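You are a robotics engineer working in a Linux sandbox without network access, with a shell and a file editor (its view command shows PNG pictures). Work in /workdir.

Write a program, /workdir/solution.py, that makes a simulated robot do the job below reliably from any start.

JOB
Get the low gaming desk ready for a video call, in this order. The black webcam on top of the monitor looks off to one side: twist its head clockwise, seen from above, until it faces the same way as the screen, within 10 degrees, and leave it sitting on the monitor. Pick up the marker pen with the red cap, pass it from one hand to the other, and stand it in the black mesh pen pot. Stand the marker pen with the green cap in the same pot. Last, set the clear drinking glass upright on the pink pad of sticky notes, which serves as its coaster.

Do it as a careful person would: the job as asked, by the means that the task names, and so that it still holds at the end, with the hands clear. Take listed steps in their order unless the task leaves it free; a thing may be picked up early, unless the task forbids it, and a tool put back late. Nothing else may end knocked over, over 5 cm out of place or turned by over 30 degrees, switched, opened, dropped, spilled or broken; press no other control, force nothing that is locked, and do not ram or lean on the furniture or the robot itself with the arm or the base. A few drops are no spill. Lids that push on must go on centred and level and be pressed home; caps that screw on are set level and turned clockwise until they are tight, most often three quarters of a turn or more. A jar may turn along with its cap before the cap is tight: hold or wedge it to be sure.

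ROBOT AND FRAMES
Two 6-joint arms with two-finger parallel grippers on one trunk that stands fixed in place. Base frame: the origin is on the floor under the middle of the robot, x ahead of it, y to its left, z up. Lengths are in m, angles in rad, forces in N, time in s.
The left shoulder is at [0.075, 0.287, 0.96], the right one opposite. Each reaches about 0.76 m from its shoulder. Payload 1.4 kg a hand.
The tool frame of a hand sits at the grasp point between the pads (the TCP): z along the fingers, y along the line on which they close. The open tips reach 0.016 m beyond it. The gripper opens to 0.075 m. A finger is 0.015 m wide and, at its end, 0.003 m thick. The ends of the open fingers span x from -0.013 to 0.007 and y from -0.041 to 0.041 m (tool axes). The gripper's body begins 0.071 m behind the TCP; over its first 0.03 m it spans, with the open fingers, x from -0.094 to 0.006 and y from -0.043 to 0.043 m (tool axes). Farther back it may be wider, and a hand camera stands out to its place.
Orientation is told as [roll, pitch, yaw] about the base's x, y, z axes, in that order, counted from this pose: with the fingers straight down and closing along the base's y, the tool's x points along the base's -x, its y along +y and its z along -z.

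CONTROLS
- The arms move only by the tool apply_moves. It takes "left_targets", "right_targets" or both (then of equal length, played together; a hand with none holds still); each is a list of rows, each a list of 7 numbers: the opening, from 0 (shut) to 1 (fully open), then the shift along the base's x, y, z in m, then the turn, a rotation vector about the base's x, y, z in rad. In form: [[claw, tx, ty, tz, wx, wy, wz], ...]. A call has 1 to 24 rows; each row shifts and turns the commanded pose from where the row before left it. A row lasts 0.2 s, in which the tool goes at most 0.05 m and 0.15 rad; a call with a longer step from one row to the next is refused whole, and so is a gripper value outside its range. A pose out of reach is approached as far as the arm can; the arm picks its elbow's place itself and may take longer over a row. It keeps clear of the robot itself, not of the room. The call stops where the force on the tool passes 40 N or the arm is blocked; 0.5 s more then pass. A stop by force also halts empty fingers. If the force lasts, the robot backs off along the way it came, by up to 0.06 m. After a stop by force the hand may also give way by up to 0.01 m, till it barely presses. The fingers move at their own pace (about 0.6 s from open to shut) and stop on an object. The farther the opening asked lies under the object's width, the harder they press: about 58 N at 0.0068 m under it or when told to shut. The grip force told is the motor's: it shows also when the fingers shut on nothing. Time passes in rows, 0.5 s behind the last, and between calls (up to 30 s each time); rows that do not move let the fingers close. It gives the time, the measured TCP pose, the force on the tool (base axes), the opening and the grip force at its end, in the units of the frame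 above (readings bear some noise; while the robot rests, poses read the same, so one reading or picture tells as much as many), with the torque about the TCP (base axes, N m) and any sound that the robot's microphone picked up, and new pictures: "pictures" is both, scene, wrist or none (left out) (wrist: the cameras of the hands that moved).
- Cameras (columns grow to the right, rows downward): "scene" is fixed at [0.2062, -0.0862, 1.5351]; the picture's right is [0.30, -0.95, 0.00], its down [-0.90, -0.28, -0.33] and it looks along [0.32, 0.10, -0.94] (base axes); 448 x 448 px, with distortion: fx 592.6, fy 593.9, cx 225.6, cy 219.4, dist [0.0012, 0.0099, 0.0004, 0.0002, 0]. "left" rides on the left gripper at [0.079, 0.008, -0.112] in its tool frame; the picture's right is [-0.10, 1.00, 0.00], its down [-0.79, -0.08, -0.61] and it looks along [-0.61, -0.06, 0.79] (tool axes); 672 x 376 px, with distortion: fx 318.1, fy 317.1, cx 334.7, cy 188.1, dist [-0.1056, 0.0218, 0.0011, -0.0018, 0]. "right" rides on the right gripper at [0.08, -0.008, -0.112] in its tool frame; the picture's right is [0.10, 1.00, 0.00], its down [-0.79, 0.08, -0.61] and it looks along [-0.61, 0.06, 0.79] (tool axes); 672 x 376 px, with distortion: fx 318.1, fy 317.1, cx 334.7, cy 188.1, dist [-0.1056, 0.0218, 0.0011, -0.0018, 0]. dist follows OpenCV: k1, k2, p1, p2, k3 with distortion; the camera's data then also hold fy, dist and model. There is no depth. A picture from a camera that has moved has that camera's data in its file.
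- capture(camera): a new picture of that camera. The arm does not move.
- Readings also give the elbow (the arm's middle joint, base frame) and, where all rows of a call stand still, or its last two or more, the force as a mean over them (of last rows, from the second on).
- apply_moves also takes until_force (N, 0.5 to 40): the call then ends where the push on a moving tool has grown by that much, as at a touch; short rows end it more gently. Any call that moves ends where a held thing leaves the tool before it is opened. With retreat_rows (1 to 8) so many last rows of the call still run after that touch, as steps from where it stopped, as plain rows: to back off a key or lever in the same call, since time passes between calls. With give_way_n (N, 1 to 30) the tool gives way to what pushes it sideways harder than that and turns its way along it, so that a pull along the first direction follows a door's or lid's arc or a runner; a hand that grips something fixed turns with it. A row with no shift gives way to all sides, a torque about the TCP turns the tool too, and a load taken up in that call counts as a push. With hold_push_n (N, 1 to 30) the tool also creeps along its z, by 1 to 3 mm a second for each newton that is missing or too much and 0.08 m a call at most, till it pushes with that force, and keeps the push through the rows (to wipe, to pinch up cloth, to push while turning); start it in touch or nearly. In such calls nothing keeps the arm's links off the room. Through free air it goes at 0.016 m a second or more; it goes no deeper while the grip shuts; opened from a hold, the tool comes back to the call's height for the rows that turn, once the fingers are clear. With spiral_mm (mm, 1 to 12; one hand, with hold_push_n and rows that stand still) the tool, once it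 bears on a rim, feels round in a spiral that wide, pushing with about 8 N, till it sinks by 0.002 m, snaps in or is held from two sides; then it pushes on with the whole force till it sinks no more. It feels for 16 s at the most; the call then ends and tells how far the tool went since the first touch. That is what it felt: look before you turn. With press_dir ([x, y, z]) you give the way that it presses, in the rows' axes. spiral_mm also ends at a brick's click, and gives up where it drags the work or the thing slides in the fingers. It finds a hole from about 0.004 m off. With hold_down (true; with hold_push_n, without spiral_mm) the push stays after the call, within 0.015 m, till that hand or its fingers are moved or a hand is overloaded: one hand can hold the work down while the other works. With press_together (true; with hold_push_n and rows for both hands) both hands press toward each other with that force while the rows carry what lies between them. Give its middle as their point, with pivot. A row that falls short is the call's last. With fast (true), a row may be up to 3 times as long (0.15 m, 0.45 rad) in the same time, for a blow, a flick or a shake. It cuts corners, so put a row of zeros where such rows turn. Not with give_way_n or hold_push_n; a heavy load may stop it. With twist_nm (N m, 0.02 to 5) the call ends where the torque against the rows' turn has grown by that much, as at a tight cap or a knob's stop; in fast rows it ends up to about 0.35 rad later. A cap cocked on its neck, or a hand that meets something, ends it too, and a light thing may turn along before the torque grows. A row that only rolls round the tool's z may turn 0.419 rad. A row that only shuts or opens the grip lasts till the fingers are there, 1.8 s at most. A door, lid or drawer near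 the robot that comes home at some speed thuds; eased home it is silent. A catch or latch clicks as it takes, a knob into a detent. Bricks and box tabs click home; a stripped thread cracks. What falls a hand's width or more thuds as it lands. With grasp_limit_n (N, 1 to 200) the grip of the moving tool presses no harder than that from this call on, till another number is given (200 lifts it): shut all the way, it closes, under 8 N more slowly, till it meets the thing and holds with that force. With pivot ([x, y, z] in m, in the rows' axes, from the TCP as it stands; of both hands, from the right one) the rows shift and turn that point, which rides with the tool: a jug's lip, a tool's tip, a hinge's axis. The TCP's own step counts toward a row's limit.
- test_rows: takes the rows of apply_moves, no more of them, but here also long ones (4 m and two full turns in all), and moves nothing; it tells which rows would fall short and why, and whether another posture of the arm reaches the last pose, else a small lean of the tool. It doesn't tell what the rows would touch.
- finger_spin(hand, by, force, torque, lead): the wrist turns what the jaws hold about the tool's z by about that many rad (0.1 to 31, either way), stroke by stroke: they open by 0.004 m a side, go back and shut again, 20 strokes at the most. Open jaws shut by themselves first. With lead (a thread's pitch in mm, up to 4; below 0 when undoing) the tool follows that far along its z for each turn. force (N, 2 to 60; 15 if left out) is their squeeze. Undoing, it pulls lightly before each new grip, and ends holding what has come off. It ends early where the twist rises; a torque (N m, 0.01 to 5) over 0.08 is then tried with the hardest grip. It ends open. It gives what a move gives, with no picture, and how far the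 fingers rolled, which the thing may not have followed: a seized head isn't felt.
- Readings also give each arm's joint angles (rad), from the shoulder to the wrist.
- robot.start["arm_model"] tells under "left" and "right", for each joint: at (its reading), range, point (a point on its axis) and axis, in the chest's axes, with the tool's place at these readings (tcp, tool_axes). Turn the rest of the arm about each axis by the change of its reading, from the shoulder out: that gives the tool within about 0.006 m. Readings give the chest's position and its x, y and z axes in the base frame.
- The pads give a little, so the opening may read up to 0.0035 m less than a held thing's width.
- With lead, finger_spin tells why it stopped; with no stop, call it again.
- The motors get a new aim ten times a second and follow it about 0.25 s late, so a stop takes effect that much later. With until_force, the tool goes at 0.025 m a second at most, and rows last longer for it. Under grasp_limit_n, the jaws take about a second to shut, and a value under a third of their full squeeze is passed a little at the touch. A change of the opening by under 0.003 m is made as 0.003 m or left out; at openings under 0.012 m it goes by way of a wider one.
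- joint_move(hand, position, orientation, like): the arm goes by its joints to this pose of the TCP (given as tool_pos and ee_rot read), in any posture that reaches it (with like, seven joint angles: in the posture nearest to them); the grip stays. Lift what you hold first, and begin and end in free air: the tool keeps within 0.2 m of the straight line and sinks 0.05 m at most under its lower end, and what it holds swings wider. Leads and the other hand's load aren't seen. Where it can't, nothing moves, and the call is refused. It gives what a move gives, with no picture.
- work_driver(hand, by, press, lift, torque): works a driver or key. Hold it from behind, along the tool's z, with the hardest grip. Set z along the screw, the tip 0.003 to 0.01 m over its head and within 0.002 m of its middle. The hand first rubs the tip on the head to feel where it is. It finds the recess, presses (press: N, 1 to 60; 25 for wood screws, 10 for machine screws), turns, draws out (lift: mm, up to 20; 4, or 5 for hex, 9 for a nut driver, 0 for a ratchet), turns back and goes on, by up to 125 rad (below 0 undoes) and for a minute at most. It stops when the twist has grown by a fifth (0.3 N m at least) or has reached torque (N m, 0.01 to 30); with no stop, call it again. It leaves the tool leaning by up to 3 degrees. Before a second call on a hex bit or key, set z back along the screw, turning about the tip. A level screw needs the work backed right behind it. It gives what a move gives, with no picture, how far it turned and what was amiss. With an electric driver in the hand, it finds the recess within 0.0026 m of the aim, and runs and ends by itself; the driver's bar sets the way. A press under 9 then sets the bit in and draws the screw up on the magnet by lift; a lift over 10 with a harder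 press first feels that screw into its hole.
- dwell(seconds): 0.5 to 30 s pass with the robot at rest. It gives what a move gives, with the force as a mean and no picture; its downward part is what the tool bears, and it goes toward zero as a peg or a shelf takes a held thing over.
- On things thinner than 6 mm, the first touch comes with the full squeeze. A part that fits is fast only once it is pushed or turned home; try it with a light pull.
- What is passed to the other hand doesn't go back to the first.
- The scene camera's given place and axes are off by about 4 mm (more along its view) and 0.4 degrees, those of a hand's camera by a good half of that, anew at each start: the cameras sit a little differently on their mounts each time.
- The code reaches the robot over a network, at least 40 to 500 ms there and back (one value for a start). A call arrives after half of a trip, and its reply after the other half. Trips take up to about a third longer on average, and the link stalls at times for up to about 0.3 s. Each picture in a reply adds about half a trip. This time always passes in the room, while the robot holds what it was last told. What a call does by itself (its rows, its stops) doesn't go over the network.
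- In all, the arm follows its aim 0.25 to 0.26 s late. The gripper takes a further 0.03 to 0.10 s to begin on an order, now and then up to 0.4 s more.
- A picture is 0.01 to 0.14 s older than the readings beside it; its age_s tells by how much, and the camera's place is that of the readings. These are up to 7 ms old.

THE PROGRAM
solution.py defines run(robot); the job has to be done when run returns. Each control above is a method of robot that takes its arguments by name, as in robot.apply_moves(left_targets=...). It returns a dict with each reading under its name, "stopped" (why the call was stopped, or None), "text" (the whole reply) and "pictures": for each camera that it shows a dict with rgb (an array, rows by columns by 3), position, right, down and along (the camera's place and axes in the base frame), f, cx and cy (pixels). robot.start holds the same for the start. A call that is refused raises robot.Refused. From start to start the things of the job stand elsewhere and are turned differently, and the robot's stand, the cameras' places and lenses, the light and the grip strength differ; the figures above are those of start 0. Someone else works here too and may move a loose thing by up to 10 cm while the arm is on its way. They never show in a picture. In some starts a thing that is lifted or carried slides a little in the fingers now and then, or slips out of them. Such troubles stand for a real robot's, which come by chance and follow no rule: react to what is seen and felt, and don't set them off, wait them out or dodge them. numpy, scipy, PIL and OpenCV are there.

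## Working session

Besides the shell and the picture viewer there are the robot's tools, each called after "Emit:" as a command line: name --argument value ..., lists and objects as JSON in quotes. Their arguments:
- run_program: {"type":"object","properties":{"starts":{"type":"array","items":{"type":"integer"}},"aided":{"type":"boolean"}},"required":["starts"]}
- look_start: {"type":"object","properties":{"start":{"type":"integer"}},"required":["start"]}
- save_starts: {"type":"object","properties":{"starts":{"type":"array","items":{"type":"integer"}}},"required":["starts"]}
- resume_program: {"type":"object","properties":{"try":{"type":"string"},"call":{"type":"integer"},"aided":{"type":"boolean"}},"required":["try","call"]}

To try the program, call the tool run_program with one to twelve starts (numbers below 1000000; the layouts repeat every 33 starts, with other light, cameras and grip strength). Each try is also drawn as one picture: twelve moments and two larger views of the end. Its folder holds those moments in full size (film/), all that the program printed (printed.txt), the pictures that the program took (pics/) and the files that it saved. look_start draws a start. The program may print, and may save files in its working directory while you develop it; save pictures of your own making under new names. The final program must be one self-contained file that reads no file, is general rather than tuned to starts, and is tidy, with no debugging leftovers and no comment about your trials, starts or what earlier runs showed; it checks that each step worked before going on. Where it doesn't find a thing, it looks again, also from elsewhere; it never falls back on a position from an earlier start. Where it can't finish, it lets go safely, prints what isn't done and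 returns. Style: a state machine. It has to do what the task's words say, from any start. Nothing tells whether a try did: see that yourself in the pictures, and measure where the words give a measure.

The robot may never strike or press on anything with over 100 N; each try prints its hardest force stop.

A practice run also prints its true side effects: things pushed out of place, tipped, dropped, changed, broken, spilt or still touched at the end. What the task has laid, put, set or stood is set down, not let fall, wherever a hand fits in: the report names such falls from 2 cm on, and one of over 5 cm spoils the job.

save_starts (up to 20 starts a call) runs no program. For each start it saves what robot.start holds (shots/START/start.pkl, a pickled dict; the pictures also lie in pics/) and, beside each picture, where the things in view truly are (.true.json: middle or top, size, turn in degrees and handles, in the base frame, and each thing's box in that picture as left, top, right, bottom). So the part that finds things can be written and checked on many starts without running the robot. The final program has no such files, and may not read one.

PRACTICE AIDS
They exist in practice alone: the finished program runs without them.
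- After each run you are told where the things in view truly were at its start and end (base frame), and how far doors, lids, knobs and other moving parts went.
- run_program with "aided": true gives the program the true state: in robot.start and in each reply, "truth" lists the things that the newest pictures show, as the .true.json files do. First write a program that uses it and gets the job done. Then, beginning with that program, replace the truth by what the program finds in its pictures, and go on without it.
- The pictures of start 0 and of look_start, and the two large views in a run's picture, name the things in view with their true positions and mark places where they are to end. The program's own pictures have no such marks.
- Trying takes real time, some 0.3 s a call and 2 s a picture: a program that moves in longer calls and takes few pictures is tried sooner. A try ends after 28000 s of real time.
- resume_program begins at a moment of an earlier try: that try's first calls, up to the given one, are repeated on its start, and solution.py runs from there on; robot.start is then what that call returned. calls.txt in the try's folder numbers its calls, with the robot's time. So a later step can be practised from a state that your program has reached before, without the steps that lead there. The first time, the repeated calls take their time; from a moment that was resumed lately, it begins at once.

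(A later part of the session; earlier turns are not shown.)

```bash
cd /workdir/dev; wc -l src/*.py; cat build.sh; cat src/d_job.py
```

```text
  343 src/a_core.py
  295 src/b_find.py
  182 src/c_move.py
  607 src/d_job.py
 1427 total
#!/bin/bash
# usage: build.sh [experiment files...]   (no args: the final program)
cd /workdir/dev
if [ $# -eq 0 ]; then cat src/*.py | grep -v '#dbg$' > ../solution.py; else cat src/*.py harness.py "$@" > ../solution.py; fi
python3 -m py_compile ../solution.py && rm -rf ../__pycache__


# ---------------------------------------------------------------- the job

# Poses of the left hand, as TCP and attitude; the right hand's are their mirror image about MIDDLE_Y.
MIDDLE_Y = -0.035
CLEAR_HEIGHT = DESK_GUESS + 0.22      # a hand this high passes over all that is loose on the desk
SURVEY = [((0.37, 0.08, 0.80), (10, 8, 10)), ((0.40, 0.22, 0.80), (-55, 20, 0)), ((0.35, 0.10, 0.66), (-5, -15, 0)),
          ((0.33, 0.06, 0.57), (15, 30, 0)), ((0.34, 0.22, 0.58), (-45, 20, 0)), ((0.33, 0.15, 0.55), (-90, 15, 0)),
          ((0.37, 0.12, 0.60), (-75, 60, 0))]
WALL_LOOKS = [((0.41, 0.17, 0.87), (-10, 45, 0)), ((0.42, 0.14, 0.93), (-15, 55, 0)), ((0.42, 0.22, 0.93), (5, 55, 0))]
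PARKED = (0.35, 0.25, 0.86), (-10, 10, 0)
DESK_LOOKS = [(0, -5, 0.24), (-45, 15, 0.19), (-90, 15, 0.17)]      # yaw, tilt and distance from the thing
WATCH = (-90, 35, 0.28)     # the same, for the left hand while the right one works

WEBCAM_LEAN = 0.05      # the webcam sits on the monitor leaning back by this much
GLASS_OPENING, GLASS_WEIGHT = 0.02, 3.2
PINCH_DEPTHS = (0.007, 0.002, -0.003)       # of the TCP under the glass's rim; the lesser ones gain reach

# Each step: what it does, its first state, and the colour of its pen.
STEPS = [('survey the desk', 'survey', None),
         ('turn the webcam', 'find_webcam', None),
         ('pass the red pen over and stand it in the pot', 'find_pen', red),
         ('stand the green pen in the pot', 'find_pen', green),
         ('set the glass on the pad', 'find_glass', None),
         ('take the hands clear', 'withdraw', None)]
TRIES = 6


def pen_in_hand(holds, pose):
    """Pens in the base frame, from holds: the pen's middle in tool axes, and its cap's angle from z toward x."""
    angle = holds[..., 3]
    axis = np.stack([np.sin(angle), 0 * angle, np.cos(angle)], -1)
    return np.concatenate([pose[0] + holds[..., :3] @ pose[1].T, axis @ pose[1].T], -1)


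def hold_of(pen, pose):
    middle, axis = (pen[:3] - pose[0]) @ pose[1], pen[3:] @ pose[1]
    return np.array([middle[0], 0.0, middle[2], np.arctan2(axis[0], axis[2])])


class Job:
    """The states of the job: each does its part, checks it and tells the state to go on with."""

    def __init__(self, robot):
        self.robot, self.reply = robot, robot.start
        self.left, self.right = Hand('left', self), Hand('right', self)
        self.steps, self.tries, self.holder, self.passed = list(STEPS), 0, None, False
        self.first_state, self.colour = STEPS[0][1:]

    def next_step(self):
        del self.steps[0]
        if not self.steps:
            print('The job is done.')
            return None
        self.first_state, self.colour = self.steps[0][1:]
        self.tries, self.passed = 0, False
        return self.first_state

    def again(self, state):
        """Goes back to an earlier state, unless the step has been tried too often."""
        self.tries += 1
        return state if self.tries <= TRIES else 'give_up'

    # ------------------------------------------------------------ getting about and looking

    def other(self, hand):
        return self.right if hand is self.left else self.left

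    def mirrored(self, hand, tcp, angles):
        if hand is self.left:
            return np.array(tcp), attitude(*angles)
        return np.array([tcp[0], 2 * MIDDLE_Y - tcp[1], tcp[2]]), attitude(-angles[0], angles[1], -angles[2])

    def aside(self, hand):
        side = 1 if hand is self.left else -1
        return np.array([0.35, 0.29 * side, 0.66]), attitude(-30 * side, 20)

    def way_to(self, hand, goal):
        """Poses that lead to a goal over the things on the desk and round the robot's chest."""
        (tcp, axes), clear, way = hand.pose(), CLEAR_HEIGHT, []
        if tcp[2] < clear:
            way.append((np.r_[tcp[:2], clear], axes))
        if (tcp[2] > 0.72) != (goal[0][2] > 0.72):
            way.append(self.aside(hand))
        if goal[0][2] < clear:
            way.append((np.r_[goal[0][:2], clear], goal[1]))
        return *way, goal

    def travel(self, hand, goal):
        hand.move(*self.way_to(hand, goal))

    def make_way(self, hand):
        """Takes a hand from over the middle of the desk."""
        tcp = hand.pose()[0]
        if abs(tcp[1]) < 0.24 or tcp[2] < CLEAR_HEIGHT:
            self.travel(hand, self.aside(hand))

    def look_at(self, hand, point, yaw, tilt, distance):
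        """A picture of a point of the desk, from as near to the given side, tilt and distance as the arm gets."""
        yaw, target = yaw if hand is self.left else -yaw, np.r_[point[:2], self.level + 0.1]
        shifts = grid(np.arange(-0.1, 0.11, 0.02), [0.0], np.arange(0, 0.2, 0.02))
        for shift in shifts[np.argsort(norm(shifts), kind='stable')]:
            tcp = target - attitude(yaw, tilt) @ [-0.025, 0, distance] + shift
            sight = target - tcp
            slant = np.arctan2(sight @ heading(np.radians(yaw)), -sight[2])
            pose = tcp, attitude(yaw, np.degrees(slant - 0.025 / distance))
            front = np.max(hand_balls(*pose, FULL_OPENING) @ [1, 0, 0, 1])
            if front < self.screen[0] - 0.03 and hand.can_follow(*self.way_to(hand, pose)):
                hand.opening = FULL_OPENING
                self.travel(hand, pose)
                break
        return hand.look()

    def seek(self, name, hand, point, find, sure):
        """Looks at a point, and then all over the desk, till `find` is sure of a thing; also tells the pictures."""
        views, row = [], np.mean(self.area[:2]) - 0.02
        for looker, place in ((hand, point), (self.right, (row, MIDDLE_Y - 0.13)), (self.left, (row, MIDDLE_Y + 0.13))):
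            self.make_way(self.other(looker))
            for look in DESK_LOOKS:
                views.append(self.look_at(looker, place, *look))
                if len(views) > 1:
                    thing, rating = find(views[-3:])
                    note('seek', name, thing[:3] * 1000, thing[3:] * 57.3, round(rating, 2))  #dbg
                    if rating > sure:
                        return thing, views[-3:]
        raise Trouble(f'the {name} was not found')

    def holds(self, hand):
        """Whether the jaws are shut on something as wide as this step's pen, or as the glass's wall."""
        low, high = (0.012, 0.023) if self.colour else (0.001, 0.009)
        return hand.opening == 0 and low < hand.width < high

    def check_held(self, hand):
        if not self.holds(hand):
            raise Trouble(f'the {"pen" if self.colour else "glass"} is not in the {hand.name} hand')

    def pot_in(self, views):
        return find_vessel(rate_pot, views, self.area, self.level + POT_HEIGHT, apart=self.glass)

    # ------------------------------------------------------------ survey

    def survey(self):
        self.calibration, views = Calibration([self.left.arm, self.right.arm]), []
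        self.travel(self.left, (np.array([0.34, 0.26, 0.95]), attitude(0)))
        for hand in (self.right, self.left):
            hand.opening = FULL_OPENING
            for place in WALL_LOOKS:
                self.travel(hand, self.mirrored(hand, *place))
                mount = camera_mount(hand.picture())
                if mount is not None:
                    hand.arm.mount = mount
                    break
            hand.opening = 0.003
            for place in SURVEY:
                hand.move(backed(self.mirrored(hand, *place), 0, 0.01 * self.tries))
                views.append(hand.picture())
                self.calibration.add(views[-1])
            self.travel(hand, self.mirrored(hand, *PARKED))
        if self.calibration.solve(20, 0.1) > 0.002:
            raise Trouble('the pictures of the survey do not agree')
        self.screen, self.screen_yaw = self.calibration.screen()
        self.area = np.repeat(self.screen[:2], 2) + [-0.29, -0.06, -0.36, 0.25]
        views = [view for index, view in enumerate(views) if index % len(SURVEY) in (2, 4, 5)]
        self.pad, pad_rating = find_pad(views, self.area, DESK_GUESS, 0.008)
        rim = self.pad[2] - PAD_HEIGHT + POT_HEIGHT
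        self.pot, pot_rating = find_vessel(rate_pot, views, self.area, [rim - 0.003, rim + 0.003], 0.003)
        if pad_rating < 0.4 or pot_rating < 0.4:
            raise Trouble('the pad and the pot were not found')
        self.level = self.pot[2] - POT_HEIGHT
        self.glass = find_vessel(rate_glass, views, self.area, self.level + GLASS_HEIGHT, apart=self.pot)[0]
        self.pens = {colour: find_pen(views, self.area, self.level, colour)[0] for colour in (red, green)}
        note('survey', self.screen * 1000, self.pad[:3] * 1000, round(pad_rating, 2), self.pot * 1000, round(pot_rating, 2), self.glass * 1000, *[p[:3] * 1000 for p in self.pens.values()])  #dbg
        return self.next_step()

    # ------------------------------------------------------------ webcam

    def fit_head(self, views, seeds):
        up = unit(UP + WEBCAM_LEAN * heading(self.screen_yaw))
        head = search(lambda guesses: rate(rate_head, views, guesses, up), seeds, [0.003] * 3 + [0.1], 8)[0]
        head[3] = (head[3] - self.screen_yaw + np.pi / 2) % np.pi - np.pi / 2 + self.screen_yaw
        note('head', head[:3] * 1000, np.degrees(head[3] - self.screen_yaw).round(1), [round(float(rate_head(v, head[None], up)[0]), 2) for v in views])  #dbg
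        return head, best_rating(rate_head, views, head, up)

    def find_webcam(self):
        """Finds the webcam on the monitor's top, and so also checks which way it faces."""
        left, face, views = self.left, self.screen[0], []
        left.opening = FULL_OPENING
        seeds = grid([face + 0.01, face + 0.022], np.arange(-0.15, 0.22, 0.004), np.arange(0.71, 0.77, 0.004),
                     np.radians([-30, 0, 30, 60]))
        for y, z, yaw in ((0.14, 0.85, -25), (0.03, 0.85, 0), (0.09, 0.86, -10), (-0.02, 0.85, -5)):
            self.travel(left, (np.array([max(face - 0.09, 0.41), y, z + 0.005 * self.tries]), attitude(yaw, 32)))
            views.append(left.look())
            if len(views) > 1:
                self.head, rating = self.fit_head(views, seeds)
                if rating > 0.52:
                    self.mark('head')  #dbg
                    return 'twist_webcam' if abs(self.head[3] - self.screen_yaw) > np.radians(5) else self.next_step()
        raise Trouble('the webcam was not found')

    def head_grip(self, yaw, tilt, lean, sink=0.0):
        """The hand's pose on the webcam's head when that has this yaw; tilt and lean in degrees."""
        leaning = turn(np.radians(lean) * np.cross(UP, heading(self.screen_yaw)))
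        return (self.head[:3] + (0.004 - sink) * UP - 0.002 * heading(yaw),
                leaning @ attitude(np.degrees(yaw) - 90, tilt))

    def twist_webcam(self):
        """Turns the head while pressing it down a little, which keeps its clip seated on the monitor."""
        left = self.left
        for hold in ((40, 2), (44, 0), (46, -3), (46, -4.5), (47, -6)):
            if left.reaches(*self.head_grip(self.screen_yaw, *hold)):
                break
        pose = self.head_grip(self.head[3], *hold)
        left.opening = 0.065
        left.move(backed(pose, 0.06, 0.04))
        left.look()
        left.move(backed(pose, 0.05), pace=CALM)
        left.look()
        self.head = self.fit_head(self.calibration.views[-4:], self.head[None])[0]
        pose = self.head_grip(self.head[3], *hold)
        left.creep(pose, 0.05, 2)
        left.settle(pose)
        left.grip(0, 12)
        self.mark('hgrip', 'left', pose)  #dbg
        if abs(left.width - HEAD_DEPTH) < 0.008:
            end = self.screen_yaw - np.copysign(np.radians(2), self.head[3] - self.screen_yaw)
            left.move(*[self.head_grip(yaw, *hold, sink=0.005) for yaw in np.linspace(self.head[3], end, 10)],
                      pace=SLOW, free=False)
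            pose = self.head_grip(end, *hold)
        self.leave_webcam(pose)
        return self.again('find_webcam')

    def leave_webcam(self, pose):
        self.left.grip(FULL_OPENING)
        self.left.move(*[backed((pose[0] - [nearer, 0, 0], pose[1]), back, rise)
                         for nearer, back, rise in ((0.012, 0.02, 0.045), (0.06, 0.04, 0.09))], pace=SLOW)

    # ------------------------------------------------------------ pens

    def other_pen(self):
        return self.pens[green if self.colour is red else red]

    def find_pen(self):
        def find(views):
            return find_pen(views, self.area, self.level, self.colour)

        pen, views = self.seek('pen', self.left, self.pens[self.colour], find, 0.75)
        self.pens[self.colour] = pen
        if self.passed and norm(pen[:2] - self.pot[:2]) < POT_RADIUS and pen[2] < self.pot[2]:
            return self.next_step()
        if self.colour is red:
            pen, rating = find_pen(views, self.area, self.level, green)
            if rating > 0.6:
                self.pens[green] = pen
        return 'pick_pen'

    def pen_grip(self):
        """The left hand's pose on the pen, and its opening: narrow and off to one side where a pen lies next to it."""
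        pen, other = self.pens[self.colour], self.other_pen()
        axes = attitude(np.degrees(np.arctan2(pen[4], pen[3])), 25)
        tcp = pen[:3] - 0.005 * pen[3:] + 0.007 * UP
        tcp[2] = max(tcp[2], self.level + 0.019)
        if gap(pen_balls(pen), pen_balls(other)) > 0.015:
            return (tcp, axes), 0.034
        return (tcp + 0.002 * np.sign((pen[:3] - other[:3]) @ axes[:, 1]) * axes[:, 1], axes), 0.024

    def pick_pen(self):
        left, colour, views = self.left, self.colour, []
        self.make_way(self.right)
        pose, left.opening = self.pen_grip()
        if not left.reaches(*pose, 0.004):
            raise Trouble('the pen is out of reach')
        self.travel(left, backed(pose, 0.12))
        for distance in (0.07, 0.035):
            left.move(backed(pose, distance), pace=SLOW)
            views.append(left.look())
            self.pens[colour] = fit_pen(views, self.pens[colour], colour, [0.002, 0.002, 0, 0.02, 0.02, 0])[0]
            note('near', self.pens[colour] * 1000, rate(rate_pen, views[-1:], self.pens[colour], colour).round(2).tolist())  #dbg
            if rate(rate_pen, views[-1:], self.pens[colour], colour)[0] < 0.5:
                raise Trouble('the pen is not where it was seen')
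            pose = self.pen_grip()[0]
        left.settle(backed(pose, 0.028), tries=3)
        left.creep(pose, 0.028, 5)
        self.mark('at', 'left', pose)  #dbg
        left.grip(0, 30)
        self.holder, self.hold, self.taken_at = left, hold_of(self.pens[colour], left.pose()), pose
< truncated lines 298-340 >
...king_pose()
        right.creep(pose, 0.05, 2)
        right.settle(pose, 0.0015, 2)
        self.mark('take', 'right', pose)  #dbg
        right.grip(0, 30)
        self.check_held(right)
        self.holder, self.hold, self.passed = right, hold_of(pen_in_hand(self.hold, left.pose()), right.pose()), True
        left.grip(0.05)
        left.move(backed(left.pose(), 0.05), pace=CALM)
        self.mark('taken', 'right')  #dbg
        self.check_held(right)
        return 'stand_pen'

    def standing_pose(self, yaw, lean, ahead, aside):
        """The right hand's pose, and the pen's, with the pen's foot on the pot's floor and its top leaning back."""
        forward = heading(np.radians(yaw))
        axes = attitude(yaw, lean + (np.degrees(self.hold[3]) + 90) % 180 - 90)
        pen = pen_in_hand(self.hold * [1, 0, 1, 1], (np.zeros(3), axes))
        foot = self.pot + ahead * forward + aside * np.cross(UP, forward) - (POT_DEPTH - 0.002) * UP
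        tcp = foot + PEN_LENGTH / 2 * np.sign(pen[5]) * pen[3:] - pen[:3]
        return (tcp, axes), np.r_[tcp + pen[:3], pen[3:]]

    def way_into_pot(self, yaw, lean, ahead, aside):
        """The hand's and the pen's poses on the way down: upright over the pot, and leaning ever more within it."""
        for height, share in ((0.145, 0), (0.1, 0), (0.07, 0.3), (0.035, 0.7), (0.012, 1), (0.0, 1)):
            pose, pen = self.standing_pose(yaw, share * lean, ahead - height * np.tan(np.radians(lean)), aside)
            yield backed(pose, 0, height), pen + np.r_[height * UP, 0, 0, 0]

    def plan_standing(self):
        """The way to stand the pen that leaves the most room, and leans it away from the glass and the pad."""
        things = np.r_[vessel_balls(self.pot), vessel_balls(self.glass), pen_balls(self.other_pen())]

        def room(pose, pen):
            return gap(np.r_[pen_balls(pen), hand_balls(*pose, 0.028)], things)

        def merit(way, places):
            top = self.pot[:2] - 0.06 * heading(np.radians(way[0]))[:2]
            return min(0.008, *(room(*place) for place in places)) + 1e-4 * way[1] \
                + 0.04 * min(norm(top - self.pad[:2]), norm(top - self.glass[:2]))

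        ways = grid(np.arange(-30, 61, 15), [11, 17], np.arange(-0.012, 0.021, 0.004), np.arange(-0.024, 0.025, 0.003))
        ways = sorted(ways, key=lambda way: -merit(way, [self.standing_pose(*way)]))[:400]
        for way in sorted(ways, key=lambda way: -merit(way, self.way_into_pot(*way))):
            poses = [pose for pose, _ in self.way_into_pot(*way)]
            if self.right.can_follow(*poses):
                note('way', way * [1, 1, 1e3, 1e3], 'room', [round(1e3 * room(*p), 1).item() for p in self.way_into_pot(*way)])  #dbg
                return poses
        raise Trouble('the pot is out of reach')

    def stand_pen(self):
        left, right = self.left, self.right
        self.look_at(left, self.pot + [0, 0.03, 0], *WATCH)
        right.move(self.plan_standing()[0], pace=CALM)
        self.check_held(right)
        views = [left.look(), right.look()]
        self.fit_hold(views)
        pot, rating = self.pot_in(views[:1])
        note('pot', pot * 1000, round(rating, 2))  #dbg
        if rating < 0.3:
            raise Trouble('the pot was not seen')
        if norm(pot - self.pot) > 0.01:
            self.pot = pot
            return self.again('stand_pen')
        self.lower_pen()
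        return 'check_pen'

    def lower_pen(self):
        right, poses = self.right, self.plan_standing()
        right.move(*poses[:2], pace=CALM)
        right.settle(poses[1], 0.0015)
        for index, pose in enumerate(poses[2:]):
            right.move(pose, pace=CALM, free=index == 0)
        self.mark('in', 'right', pose)  #dbg
        right.grip(0.028)
        self.holder = None
        right.move(backed(pose, 0.012, 0.03), poses[0], pace=CALM)

    def check_pen(self):
        views = [self.look_at(self.left, self.pot + [0, 0.03, 0], *WATCH)]
        for look in ((0, 5, 0.17), (-50, 25, 0.17), (-90, 30, 0.17)):
            views.append(self.look_at(self.right, self.pot, *look))
            pot, rating = self.pot_in(views)
            pen, pen_rating = find_potted_pen(views, pot, self.colour)
            note('check', pot * 1000, round(rating, 2), pen * 1000, round(pen_rating, 2), round(cap_rating(views, pen, self.colour), 2))  #dbg
            self.mark('checked', 'right')  #dbg
            if rating > 0.3 and pen_rating > 0.4 and cap_rating(views, pen, self.colour) > 0.5:
                self.pot, self.pens[self.colour] = pot, pen
                return self.next_step()
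        return self.again('find_pen')

    # ------------------------------------------------------------ glass

    def find_glass(self):
        """Finds the glass and the pad, and so also checks whether the one stands on the other."""
        hand = self.left if self.glass[1] > MIDDLE_Y else self.right
        self.glass = self.seek('glass', hand, self.glass,
                               lambda views: find_glass(views, self.area, self.level, self.pot), 0.4)[0]
        self.pad = self.seek('pad', self.right, self.pad, lambda views: find_pad(views, self.area, self.level), 0.5)[0]
        self.mark('gfound', 'right')  #dbg
        if not leans(self.glass) and norm(self.glass - self.place_on_pad()) < 0.009:
            return self.next_step()
        return 'pick_glass'

    def place_on_pad(self):
        return np.r_[self.pad[:2], self.level + PAD_HEIGHT + GLASS_HEIGHT]

    def glass_grip(self, hand, glass, yaw, tilt, depth):
        """The pose that pinches the glass's wall on the hand's own side, the TCP so deep under the rim."""
        side, forward, lean = 1 if hand is self.left else -1, heading(np.radians(yaw)), vessel_axes(glass).T
        spot = side * (GLASS_RADIUS - 0.003) * np.cross(UP, forward) - 0.004 * forward - depth * UP
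        return glass[:3] + lean @ spot, lean @ turn(-side * GLASS_TAPER * forward) @ attitude(yaw, tilt)

    def glass_grips(self, hand, glass, ways):
        """Those of the ways to pinch the glass at a place that a hand reaches, the best first."""
        things = np.vstack([vessel_balls(self.pot), *map(pen_balls, self.pens.values())])
        poses = [self.glass_grip(hand, glass, *way) for way in ways]
        rooms = np.array([min(gap(hand_balls(*backed(pose, back), GLASS_OPENING), things) for back in (0, 0.015, 0.03))
                          for pose in poses])
        merits = np.minimum(rooms, 0.015) - 5e-5 * np.abs(ways[:, 0]) - 1e-4 * np.abs(ways[:, 1] - 30) + 2 * ways[:, 2]
        return (ways[i] for i in np.argsort(-merits) if rooms[i] > 0.002 and hand.reaches(*poses[i], 0.012))

    def carry_poses(self, hand, start, taking, goal, setting):
        """The poses of a carry, from taking the glass to setting it down: over the pens, unless it is a short one."""
        first, last = self.glass_grip(hand, start, *taking), self.glass_grip(hand, goal, *setting)
        top = max(self.level + 0.24 * (norm(goal - start[:3]) > 0.07), first[0][2] + 0.02, last[0][2] + 0.02)
        return first, (np.r_[first[0][:2], top], first[1]), (np.r_[last[0][:2], top], last[1]), last

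    def plan_carry(self, hand, start, goal, depths=PINCH_DEPTHS[:1]):
        """The ways in which a hand takes the glass at one place and sets it at another; None if it can't."""
        yaws, tilts = np.arange(-45, 61, 7.5), np.arange(-15 if leans(start) else 10, 41, 5)
        for taking in self.glass_grips(hand, start, grid(yaws, tilts, depths)):
            pose = self.glass_grip(hand, start, *taking)
            if hand.can_follow(*self.way_to(hand, backed(pose, 0.04, 0.06)), backed(pose, 0.04), pose, margin=0.012):
                for setting in self.glass_grips(hand, goal, grid(yaws, taking[1:2], taking[2:])):
                    poses = self.carry_poses(hand, start, taking, goal, setting)
                    if hand.can_follow(backed(pose, 0, 0.12), *poses, margin=0.012):
                        return hand, taking, goal, setting
        return None

    def halfway_place(self):
        """A free place for the glass beside the pot, as little out of line with the pad as the right hand needs."""
        y = max(self.pot[1] + 0.092, self.glass[1] - 0.15)
        places = grid(self.pad[0] + np.array([0, -0.008, 0.008, -0.015, 0.015]), [y], [self.level + GLASS_HEIGHT])
        for depths in (PINCH_DEPTHS[:1], PINCH_DEPTHS[1:2], PINCH_DEPTHS[2:]):
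            for place in places:
                if all(self.plan_carry(self.right, place + [off, 0.003, 0], self.place_on_pad(), depths)
                       for off in (-0.003, 0.003)):
                    return place
        return places[0]

    def plan_glass(self):
        """Straight to the pad where a hand reaches both places well, else first to a place nearer the right hand."""
        on_pad, farther = self.place_on_pad(), np.r_[self.glass[:2] + 0.002, self.glass[2:]]
        plan = self.plan_carry(self.right, farther, on_pad) or self.plan_carry(self.left, self.glass, on_pad)
        if not plan and (leans(self.glass) or self.glass[1] > self.pot[1] + 0.105):
            plan = self.plan_carry(self.left, self.glass, self.halfway_place())
        plan = plan or self.plan_carry(self.right, farther, on_pad, PINCH_DEPTHS) \
            or self.plan_carry(self.right, self.glass, on_pad, PINCH_DEPTHS)
        if not plan:
            raise Trouble('the glass cannot be brought to the pad')
        return plan

    def pick_glass(self):
        self.make_way(self.left)
        self.make_way(self.right)
        hand, self.taking, self.goal, self.setting = self.plan_glass()
        note('plan', hand.name, self.taking * [1, 1, 1e3], self.goal * 1000, self.setting[0])  #dbg
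        pose = self.glass_grip(hand, self.glass, *self.taking)
        hand.opening = GLASS_OPENING
        self.travel(hand, backed(pose, 0.04, 0.06))
        hand.move(backed(pose, 0.04), pace=CALM)
        view = hand.look()
        glass, rating = find_vessel(rate_glass, [view], around(self.glass, 0.012), self.glass[2], turns=self.glass[3:])
        note('near', glass[:3] * 1000, round(rating, 2))  #dbg
        # The pot and the pens may hide part of the glass: a faint likeness will do if it confirms the place.
        if rating < (0.18 if norm(glass - self.glass) < 0.006 else 0.3):
            raise Trouble('the glass is not where it was seen')
        self.glass = glass
        pose = self.glass_grip(hand, self.glass, *self.taking)
        hand.settle(backed(pose, 0.036), 0.0015, 3)
        hand.creep(pose, 0.036, 6)
        hand.settle(pose, 0.0015, 2)
        self.mark('gat', hand.name, pose)  #dbg
        hand.grip(0, 40)
        self.mark('ggrip', hand.name, pose)  #dbg
        self.check_held(hand)
        self.holder, self.taken_at = hand, pose
        hand.load_at = (self.glass[:3] - GLASS_HEIGHT / 2 * vessel_axes(self.glass)[2] - pose[0]) @ pose[1]
        hand.move(backed(pose, 0, 0.002), pace=SLOW, free=False, load=GLASS_WEIGHT)
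        hand.move(backed(pose, 0, 0.02), pace=SLOW)
        self.mark('gup', hand.name, backed(pose, 0, 0.02))  #dbg
        self.check_held(hand)
        return 'set_glass'

    def set_glass(self):
        hand = self.holder
        (top, _), *way, pose = self.carry_poses(hand, self.glass, self.taking, self.goal, self.setting)[1:]
        tcp, axes = hand.pose()
        hand.move((np.r_[tcp[:2], top[2]], axes), *way, backed(pose, 0, 0.02), pace=CALM)
        self.mark('ghover', hand.name, backed(pose, 0, 0.02))  #dbg
        self.check_held(hand)
        self.set_down(hand, pose)
        self.glass = self.goal
        return self.again('find_glass')

    def set_down(self, hand, pose):
        """Lowers what a hand holds till the desk bears it, which is early if it has slid in the fingers; lets go."""
        hand.settle(backed(pose, 0, 0.018), 0.0015, 3)
        for rise in (0.012, 0.008, 0.004, 0.0):
            hand.move(backed(pose, 0, rise), pace=SLOW, free=False)
            if hand.miss(*backed(pose, 0, rise))[2] < -0.003:
                break
        self.mark('gdown', hand.name, pose)  #dbg
        pose = backed(pose, 0, -hand.miss(*pose)[2])
        hand.move(backed(pose, 0, -0.002), pace=SLOW, free=False, load=0.0)
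        self.mark('grest', hand.name, pose)  #dbg
        hand.grip(hand.width + 0.011)
        self.holder = None
        hand.move(backed(pose, 0.015, 0.03), backed(pose, 0.02, 0.08), pace=CALM)
        self.mark('gout', hand.name)  #dbg

    # ------------------------------------------------------------ trouble, and ending

    def free_hands(self):
        """Draws back each hand that holds nothing."""
        if self.first_state == 'survey':
            self.left.arm.trust_readings()
            self.right.arm.trust_readings()
        if self.holder and not self.holds(self.holder):
            self.holder = None
        if self.first_state == 'find_webcam' and self.left.pose()[0][0] > self.screen[0] - 0.05:
            self.leave_webcam(self.left.pose())
        for hand in (self.right, self.left):
            if hand is not self.holder:
                hand.load = 0.0
                if hand.opening == 0:
                    hand.grip(hand.width + 0.011)
                self.make_way(hand)

    def recover(self):
        """Goes on with the thing that is still held; else looks how the step stands."""
        self.free_hands()
        if not self.holder:
            return 'check_pen' if self.passed else self.first_state
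        if not self.colour:
            return 'set_glass'
        tcp, axes = self.holder.pose()
        self.holder.move((np.r_[tcp[:2], self.level + 0.26], axes), pace=CALM)
        return 'pass_pen' if self.holder is self.left else 'stand_pen'

    def withdraw(self):
        self.free_hands()
        return self.next_step()

    def give_up(self):
        """Puts down what is held: where it was taken, or in the glass if it is a pen that has changed hands."""
        print('Not done:', '; '.join(step[0] for step in self.steps))
        self.free_hands()
        if self.holder is self.right and self.colour:
            self.pot = self.glass + 0.01 * UP
            self.lower_pen()
        elif self.holder:
            self.holder.move(*self.way_to(self.holder, backed(self.taken_at, 0, 0.02)), pace=CALM)
            self.set_down(self.holder, self.taken_at)
        self.free_hands()
        return None


def run(robot):
    job = Job(robot)
    state = job.first_state
    while state:
        note('==', state, 'call', LOG.n)  #dbg
        try:
            state = getattr(job, state)()
        except (Trouble, robot.Refused, np.linalg.LinAlgError, cv2.error) as trouble:
            print(f'{state}: {trouble}')
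            note('TROUBLE', trouble); job.mark('trouble', 'left'); job.mark('trouble', 'right'); job.mark('trouble', 'left', None, 'scene')  #dbg
            state = None if state == 'give_up' else job.again('recover')
```

```bash
cd /workdir/dev; sed -n 228,290p src/d_job.py; cat ed.py
```

```text
                      pace=SLOW, free=False)
            pose = self.head_grip(end, *hold)
        self.leave_webcam(pose)
        return self.again('find_webcam')

    def leave_webcam(self, pose):
        self.left.grip(FULL_OPENING)
        self.left.move(*[backed((pose[0] - [nearer, 0, 0], pose[1]), back, rise)
                         for nearer, back, rise in ((0.012, 0.02, 0.045), (0.06, 0.04, 0.09))], pace=SLOW)

    # ------------------------------------------------------------ pens

    def other_pen(self):
        return self.pens[green if self.colour is red else red]

    def find_pen(self):
        def find(views):
            return find_pen(views, self.area, self.level, self.colour)

        pen, views = self.seek('pen', self.left, self.pens[self.colour], find, 0.75)
        self.pens[self.colour] = pen
        if self.passed and norm(pen[:2] - self.pot[:2]) < POT_RADIUS and pen[2] < self.pot[2]:
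            return self.next_step()
        if self.colour is red:
            pen, rating = find_pen(views, self.area, self.level, green)
            if rating > 0.6:
                self.pens[green] = pen
        return 'pick_pen'

    def pen_grip(self):
        """The left hand's pose on the pen, and its opening: narrow and off to one side where a pen lies next to it."""
        pen, other = self.pens[self.colour], self.other_pen()
        axes = attitude(np.degrees(np.arctan2(pen[4], pen[3])), 25)
        tcp = pen[:3] - 0.005 * pen[3:] + 0.007 * UP
        tcp[2] = max(tcp[2], self.level + 0.019)
        if gap(pen_balls(pen), pen_balls(other)) > 0.015:
            return (tcp, axes), 0.034
        return (tcp + 0.002 * np.sign((pen[:3] - other[:3]) @ axes[:, 1]) * axes[:, 1], axes), 0.024

    def pick_pen(self):
        left, colour, views = self.left, self.colour, []
        self.make_way(self.right)
        pose, left.opening = self.pen_grip()
        if not left.reaches(*pose, 0.004):
            raise Trouble('the pen is out of reach')
        self.travel(left, backed(pose, 0.12))
        for distance in (0.07, 0.035):
            left.move(backed(pose, distance), pace=SLOW)
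            views.append(left.look())
            self.pens[colour] = fit_pen(views, self.pens[colour], colour, [0.002, 0.002, 0, 0.02, 0.02, 0])[0]
            note('near', self.pens[colour] * 1000, rate(rate_pen, views[-1:], self.pens[colour], colour).round(2).tolist())  #dbg
            if rate(rate_pen, views[-1:], self.pens[colour], colour)[0] < 0.5:
                raise Trouble('the pen is not where it was seen')
            pose = self.pen_grip()[0]
        left.settle(backed(pose, 0.028), tries=3)
        left.creep(pose, 0.028, 5)
        self.mark('at', 'left', pose)  #dbg
        left.grip(0, 30)
        self.holder, self.hold, self.taken_at = left, hold_of(self.pens[colour], left.pose()), pose
        left.move(backed(pose, 0, 0.04), pace=SLOW)
        self.mark('up', 'left')  #dbg
        self.check_held(left)
        return 'pass_pen'
class Ed:
    def __init__(s,f): s.f='/workdir/dev/src/'+f; s.s=open(s.f).read()
    def sub(s,a,b):
        assert s.s.count(a)==1,(a,s.s.count(a)); s.s=s.s.replace(a,b); s.save()
    def between(s,a,b,new):
        assert s.s.count(a)==1,(a,s.s.count(a)); i=s.s.index(a); j=s.s.index(b,i) if b else len(s.s); s.s=s.s[:i]+new+s.s[j:]; s.save()
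    def save(s): open(s.f,'w').write(s.s)
A,B,C,D=Ed('a_core.py'),Ed('b_find.py'),Ed('c_move.py'),Ed('d_job.py')
```

```bash
cd /workdir/dev; cat src/b_find.py
```

```text
# ---------------------------------------------------------------- what the pictures show

def ramp(values, low, high):
    return np.clip((values - low) / (high - low), 0, 1)


def shares(rgb):
    """The shares of red, green and blue in each pixel."""
    rgb = cv2.GaussianBlur(rgb, (0, 0), 0.6) + 0.015
    return np.moveaxis(rgb / rgb.sum(2, keepdims=True), 2, 0)


def red(rgb):
    r, g, b = shares(rgb)
    return ramp(r - np.maximum(g, b), 0.12, 0.3) * ramp(np.abs(g - b), 0.11, 0.06)


def green(rgb):
    r, g, b = shares(rgb)
    return ramp(g - np.maximum(r, b), 0.05, 0.16) * ramp(b - r, 0.16, 0.1)


def pink(rgb):
    r, g, b = shares(rgb)
    return ramp(r - g, 0.03, 0.06) * ramp(r - g, 0.22, 0.17) * ramp(b - g, -0.005, 0.012) \
        * ramp(r - b, -0.01, 0.01) * ramp(rgb.mean(2), 0.12, 0.25)


def white(rgb):
    return ramp(np.ptp(shares(rgb), axis=0), 0.16, 0.09) * ramp(rgb.mean(2), 0.08, 0.25)


def brightness(rgb):
    return np.log(cv2.GaussianBlur(rgb.mean(2), (0, 0), 0.7) + 0.03)


def edges(rgb):
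    """The direction of each edge as a vector at twice its angle, of length near 1 where it is clear."""
    level = cv2.GaussianBlur(np.sqrt(rgb + 0.01), (0, 0), 0.7)
    du, dv = (cv2.Sobel(level, cv2.CV_32F, *order, scale=1 / 8) for order in ((1, 0), (0, 1)))
    uu, uv, vv = (cv2.GaussianBlur(product.mean(2), (0, 0), 0.7) for product in (du * du, du * dv, dv * dv))
    size = np.sqrt(uu + vv + 1e-9)
    return np.dstack([vv - uu, -2 * uv]) / (size * (size + 0.012))[..., None]


def colour_at(view, kind, points):
    return view.sample(view.map(kind), view.project(points))


def edge_at(view, points, tangents):
    """From -1 to 1: whether the picture has an edge that runs along the tangent at each point."""
    pixels = view.project(points)
    du, dv = np.moveaxis(unit(view.project(points + 0.001 * tangents) - pixels), -1, 0)
    seen = view.sample(view.map(edges), pixels)
    return seen[..., 0] * (du * du - dv * dv) + seen[..., 1] * 2 * du * dv


# ---------------------------------------------------------------- shapes of the things
# Each function rates an array of guesses against one picture: 0 for no likeness, near 1 at best.

PAD_SIDE, PAD_HEIGHT = 0.076, 0.010
POT_RADIUS, POT_HEIGHT, POT_DEPTH = 0.040, 0.098, 0.091
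GLASS_RADIUS, GLASS_HEIGHT, GLASS_TAPER = 0.039, 0.092, 0.05
GLASS_FOOT = [(0.0325, 0.08), (0.035, 0.089)]       # its edges' radius, and their depth under the rim
PEN_LENGTH, PEN_RADIUS, CAP_LENGTH, PLUG_LENGTH = 0.135, 0.0087, 0.046, 0.006
HEAD_LENGTH, HEAD_HEIGHT, HEAD_DEPTH = 0.093, 0.033, 0.0245


def rate_pad(view, guesses):
    """Guesses: the middle of the pad's top, and its yaw."""
    normals = heading(guesses[:, 3, None] + np.repeat(np.arange(4), 12) * np.pi / 2)
    tangents = np.cross(UP, normals)
    along = np.tile(np.linspace(-0.9, 0.9, 12), 4)[:, None]
    border = guesses[:, None, :3] + PAD_SIDE / 2 * (normals + along * tangents)
    facing = np.sum((view.place - border) * normals, -1) > 0
    outline = border - PAD_HEIGHT * facing[..., None] * UP
    inside = np.mean([colour_at(view, pink, border - depth * normals) for depth in (0.002, 0.008, 0.02)], 0)
    outside = colour_at(view, pink, outline + 0.002 * normals)
    return np.mean(inside * (0.6 + 0.4 * edge_at(view, border, tangents)) - 0.5 * outside, 1)


def leans(vessel):
    """A vessel is told by the middle of its rim, and one that leans also by its turn about x and y."""
    return len(vessel) > 3


def vessel_axes(vessels):
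    """The axes of vessels, as rows."""
    turns = np.zeros(vessels.shape[:-1] + (3,))
    turns[..., :vessels.shape[-1] - 3] = vessels[..., 3:]
    return Rotation.from_rotvec(-turns).as_matrix()


def rate_rim(view, guesses, radii, depth=0.001, count=72):
    """Guesses: vessels that have round edges of these radii, at their rim or deeper down."""
    axes, ring = vessel_axes(guesses), heading(np.arange(count) * 2 * np.pi / count)
    middle, normals, tangents = guesses[:, None, :3] - depth * axes[:, 2:], ring @ axes, np.cross(UP, ring) @ axes
    return np.mean([edge_at(view, middle + radius * normals, tangents).mean(1) for radius in radii], 0)


def rate_sides(view, guesses, radius, height, taper):
    """Guesses: vessels, whose sides are rated."""
    depths, up = np.linspace(0.05, 0.95, 16)[:, None] * height, vessel_axes(guesses)[:, 2:]
    line, radii = guesses[:, None, :3] - depths * up, radius - taper * depths
    above = np.sum((view.place - line) * up, -1, keepdims=True)
    sight = view.place - line - above * up
    share = np.clip((radii + taper * above) / norm(sight)[..., None], -1, 1)
    normals = [share * unit(sight) + sign * np.sqrt(1 - share ** 2) * np.cross(up, unit(sight)) for sign in (-1, 1)]
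    return np.mean([edge_at(view, line + radii * normal, up + taper * normal).mean(1) for normal in normals], 0)


def rate_pot(view, guesses):
    return 0.8 * rate_rim(view, guesses, [POT_RADIUS - 0.0025, POT_RADIUS + 0.0005]) \
        + 0.2 * rate_sides(view, guesses, POT_RADIUS, POT_HEIGHT, 0.0)


def rate_glass(view, guesses):
    return 0.65 * rate_rim(view, guesses, [GLASS_RADIUS - 0.002, GLASS_RADIUS]) \
        + 0.35 * rate_sides(view, guesses, GLASS_RADIUS, GLASS_HEIGHT, GLASS_TAPER)


def rate_rings(view, guesses):
    """Rates glasses by their rim and the two edges of their thick foot, which tell best how they lean."""
    return 0.5 * rate_rim(view, guesses, [GLASS_RADIUS - 0.002, GLASS_RADIUS]) \
        + 0.25 * sum(rate_rim(view, guesses, [radius], depth) for radius, depth in GLASS_FOOT)


def rate_pen(view, guesses, colour):
    """Guesses: the pen's middle, and the direction toward its cap."""
    along = np.linspace(-PEN_LENGTH / 2 + 0.002, PEN_LENGTH / 2 - 0.002, 44)
    cap = ramp(along, PEN_LENGTH / 2 - CAP_LENGTH, PEN_LENGTH / 2 - CAP_LENGTH + 0.001)
    barrel = (1 - cap) * (along > PLUG_LENGTH - PEN_LENGTH / 2)
    axis = unit(guesses[:, None, 3:])
    line = guesses[:, None, :3] + along[:, None] * axis
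    side = PEN_RADIUS * unit(np.cross(axis, view.place - line))
    front = np.cross(side, axis)
    skin = [line + 0.8 * front + sign * 0.6 * side for sign in (-1, 1)]
    coloured, pale = (np.mean([colour_at(view, kind, points) for points in skin], 0) for kind in (colour, white))
    spill = np.mean([colour_at(view, colour, line + sign * 1.3 * side) for sign in (-1, 1)], 0)
    outline = np.mean([edge_at(view, line + sign * side, axis) for sign in (-1, 1)], 0)
    return np.mean((1 - barrel) * (coloured - 0.5 * spill) + barrel * (0.4 * pale - coloured) + 0.6 * outline, 1)


def head_outline():
    """Points round the face of the webcam's head, and their normals, as (along, up)."""
    straight, radius = (HEAD_LENGTH - HEAD_HEIGHT) / 2, HEAD_HEIGHT / 2
    angles = np.r_[np.linspace(-1.5, 1.5, 16), [np.pi / 2] * 16]
    normals = np.c_[np.cos(angles), np.sin(angles)]
    points = np.c_[straight * np.r_[np.ones(16), np.linspace(0.95, -0.95, 16)], np.zeros(32)] + radius * normals
    return np.r_[points, -points], np.r_[normals, -normals]


def rate_head(view, guesses, up):
    """Guesses: the middle of the webcam's head, and the yaw of the way to its back."""
    along = unit(np.cross(up, heading(guesses[:, 3])))
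    back, face = np.cross(along, up)[:, None], np.stack([along, np.broadcast_to(up, along.shape)], 1)
    points, normals = (part @ face for part in head_outline())
    points = points + guesses[:, None, :3]
    total = 0
    for sign in (-1, 1):
        rim = points + sign * HEAD_DEPTH / 2 * back
        sight = unit(view.place - rim)
        sees_face, sees_side = sign * np.sum(sight * back, -1), np.sum(sight * normals, -1)
        outward = unit(normals * np.abs(sees_face)[..., None] + sign * back * np.abs(sees_side)[..., None])
        step = 0.005 * norm(view.place - rim)[..., None] * outward
        outer, inner = view.project(rim + step), view.project(rim - step)
        seen = (view.sample(view.clear(), outer) > 0.99) & (view.sample(view.clear(), inner) > 0.99)
        contrast = view.sample(view.map(brightness), outer) - view.sample(view.map(brightness), inner)
        total += np.mean(np.tanh(1.5 * contrast) * seen * (sees_face * sees_side < 0), 1)
    return total


# ---------------------------------------------------------------- fitting shapes to pictures

def grid(*ranges):
    return np.stack(np.meshgrid(*ranges, indexing='ij'), -1).reshape(-1, len(ranges))


def rate(shape, views, guesses, *details):
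    guesses = np.atleast_2d(guesses)
    return np.concatenate([np.mean([shape(view, guesses[i:i + 2000], *details) for view in views], 0)
                           for i in range(0, len(guesses), 2000)])


def climb(score, start, spread, rounds=14):
    """The best guess near a start, by drawing ever closer round the best ones; and its score."""
    draws, spread = np.random.default_rng(0), np.asarray(spread, float)
    middle, shape = np.array(start, float), np.eye(len(spread))
    for _ in range(rounds):
        steps = draws.standard_normal((40, len(spread))) @ np.linalg.cholesky(shape).T
        steps = np.r_[steps, -steps]
        best = steps[np.argsort(-score(middle + steps * spread))[:12]]
        middle += best.mean(0) * spread
        shape = 0.4 * shape + 0.6 * best.T @ best / len(best) + 1e-9 * np.eye(len(spread))
    return middle, score(middle[None])[0]


def peaks(seeds, values, spacing, count):
    """The best few of the seeds that lie apart."""
    order, best = np.argsort(-values), []
    while len(order) and len(best) < count:
        best.append(seeds[order[0]])
        order = order[np.any(np.abs(seeds[order] - best[-1]) > spacing, 1)]
    return np.array(best)


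def search(score, seeds, spread, tries=4):
    """The best of the climbs from a few good seeds; and its score."""
    starts = peaks(seeds, score(seeds), 2.5 * np.asarray(spread), tries)
    return max((climb(score, start, spread) for start in starts), key=lambda fit: fit[1])


def best_rating(shape, views, guess, *details):
    """The mean rating of a guess in the two pictures that show it best."""
    return np.mean(sorted(shape(view, guess[None], *details)[0] for view in views)[-2:])


def find_pad(views, area, level, free=0.0):
    """The pad within an area (x from, x to, y from, y to), its height free by so much; and its rating."""
    seeds = grid(np.arange(*area[:2], 0.012), np.arange(*area[2:], 0.012), [level + PAD_HEIGHT], [-0.5, 0, 0.5])
    pad = search(lambda guesses: rate(rate_pad, views, guesses), seeds, [0.006, 0.006, free, 0.2], 2)[0]
    return pad, best_rating(rate_pad, views, pad)


def around(place, reach):
    return place[0] - reach, place[0] + reach, place[1] - reach, place[1] + reach


def find_vessel(shape, views, area, heights, free=0.0, apart=None, turns=()):
    """The pot or the glass within an area, and not at the place `apart`; and its rating.

    Its height, and its lean where turns about x and y are given, may differ from the given ones by `free`.
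    """
    seeds = grid(np.arange(*area[:2], 0.003), np.arange(*area[2:], 0.003), heights, *turns)
    if apart is not None:
        seeds = seeds[norm(seeds[:, :3] - apart[:3]) > 0.06]
    seeds = seeds[np.argsort(-rate(rate_rim, views, seeds, [GLASS_RADIUS], 0.001, 24))[:300]]
    spread = [0.002, 0.002, free] + [free / GLASS_RADIUS] * len(turns)
    vessel = search(lambda guesses: rate(shape, views, guesses), seeds, spread)[0]
    return vessel, best_rating(shape, views, vessel)


def find_glass(views, area, level, pot):
    """The glass on the desk, on the pad or on something higher, leaning if that fits clearly better; and its rating."""
    fits = [find_vessel(rate_glass, views, area, level + GLASS_HEIGHT + base, apart=pot) for base in (0, PAD_HEIGHT)]
    if max(rating for _, rating in fits) < 0.4:
        heights = level + GLASS_HEIGHT + np.arange(0.016, 0.11, 0.005)
        fits.append(find_vessel(rate_glass, views, area, heights, 0.002, pot))
    upright = max(fits, key=lambda fit: fit[1])
    leaning = find_vessel(rate_rings, views, around(upright[0], 0.021), upright[0][2] + np.array([-0.005, 0, 0.005]),
                          0.002, turns=[np.radians(np.arange(-40, 41, 8))] * 2)
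    gain = rate(rate_rings, views, leaning[0])[0] - rate(rate_rings, views, upright[0])[0]
    return leaning if 5 < np.degrees(norm(leaning[0][3:])) < 45 and gain > 0.04 else upright


def fit_pen(views, seeds, colour, spread, tries=1):
    pen = search(lambda guesses: rate(rate_pen, views, guesses, colour), np.atleast_2d(seeds), spread, tries)[0]
    return np.r_[pen[:3], unit(pen[3:])], best_rating(rate_pen, views, pen, colour)


def find_pen(views, area, level, colour):
    """A pen that lies or leans anywhere within an area of the desk; and its rating."""
    spots = grid(np.arange(*area[:2], 0.007), np.arange(*area[2:], 0.007), level + np.arange(PEN_RADIUS, 0.125, 0.007))
    specks = spots[:, None] + 0.004 * np.r_[np.eye(3), -np.eye(3)]
    spots = peaks(spots, np.mean([colour_at(view, colour, specks) for view in views], (0, 2)), 0.008, 16)
    which, yaws, slopes, ends = grid(np.arange(len(spots)), np.arange(0, 2 * np.pi, 0.15),
                                     np.radians(np.arange(-60, 61, 12)),
                                     [CAP_LENGTH - PEN_LENGTH, PEN_LENGTH - PLUG_LENGTH]).T
    axes = heading(yaws) * np.cos(slopes)[:, None] + np.outer(np.sin(slopes), UP)
    seeds = np.c_[spots[which.astype(int)] + ends[:, None] / 2 * axes, axes]
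    seeds = seeds[seeds[:, 2] - np.abs(seeds[:, 5]) * PEN_LENGTH / 2 > level - 0.005]
    return fit_pen(views, seeds, colour, [0.006] * 3 + [0.1] * 3, 12)


def find_potted_pen(views, pot, colour):
    """A pen that stands in the pot; and its rating."""
    def pens(guesses):
        foot, top = (pot + np.c_[part, np.zeros(len(part))] for part in np.hsplit(guesses, 2))
        axes = unit(top - foot + POT_DEPTH * UP)
        return np.c_[foot - (POT_DEPTH - 0.003) * UP + PEN_LENGTH / 2 * axes, axes]

    def score(guesses):
        outside = np.maximum(norm(guesses.reshape(-1, 2, 2)) - POT_RADIUS + PEN_RADIUS, 0).sum(1)
        return rate(rate_pen, views, pens(guesses), colour) - 30 * outside

    pen = pens(search(score, grid(*[np.linspace(-0.028, 0.028, 8)] * 4), [0.004] * 4)[0][None])[0]
    return pen, best_rating(rate_pen, views, pen, colour)


def cap_rating(views, pen, colour):
    """How much of a pen's cap has this colour, in the picture that shows it best."""
    cap = pen[:3] + np.linspace(PEN_LENGTH / 2 - 0.03, PEN_LENGTH / 2, 12)[:, None] * pen[3:]
    return max(colour_at(view, colour, cap).mean() for view in views)
```

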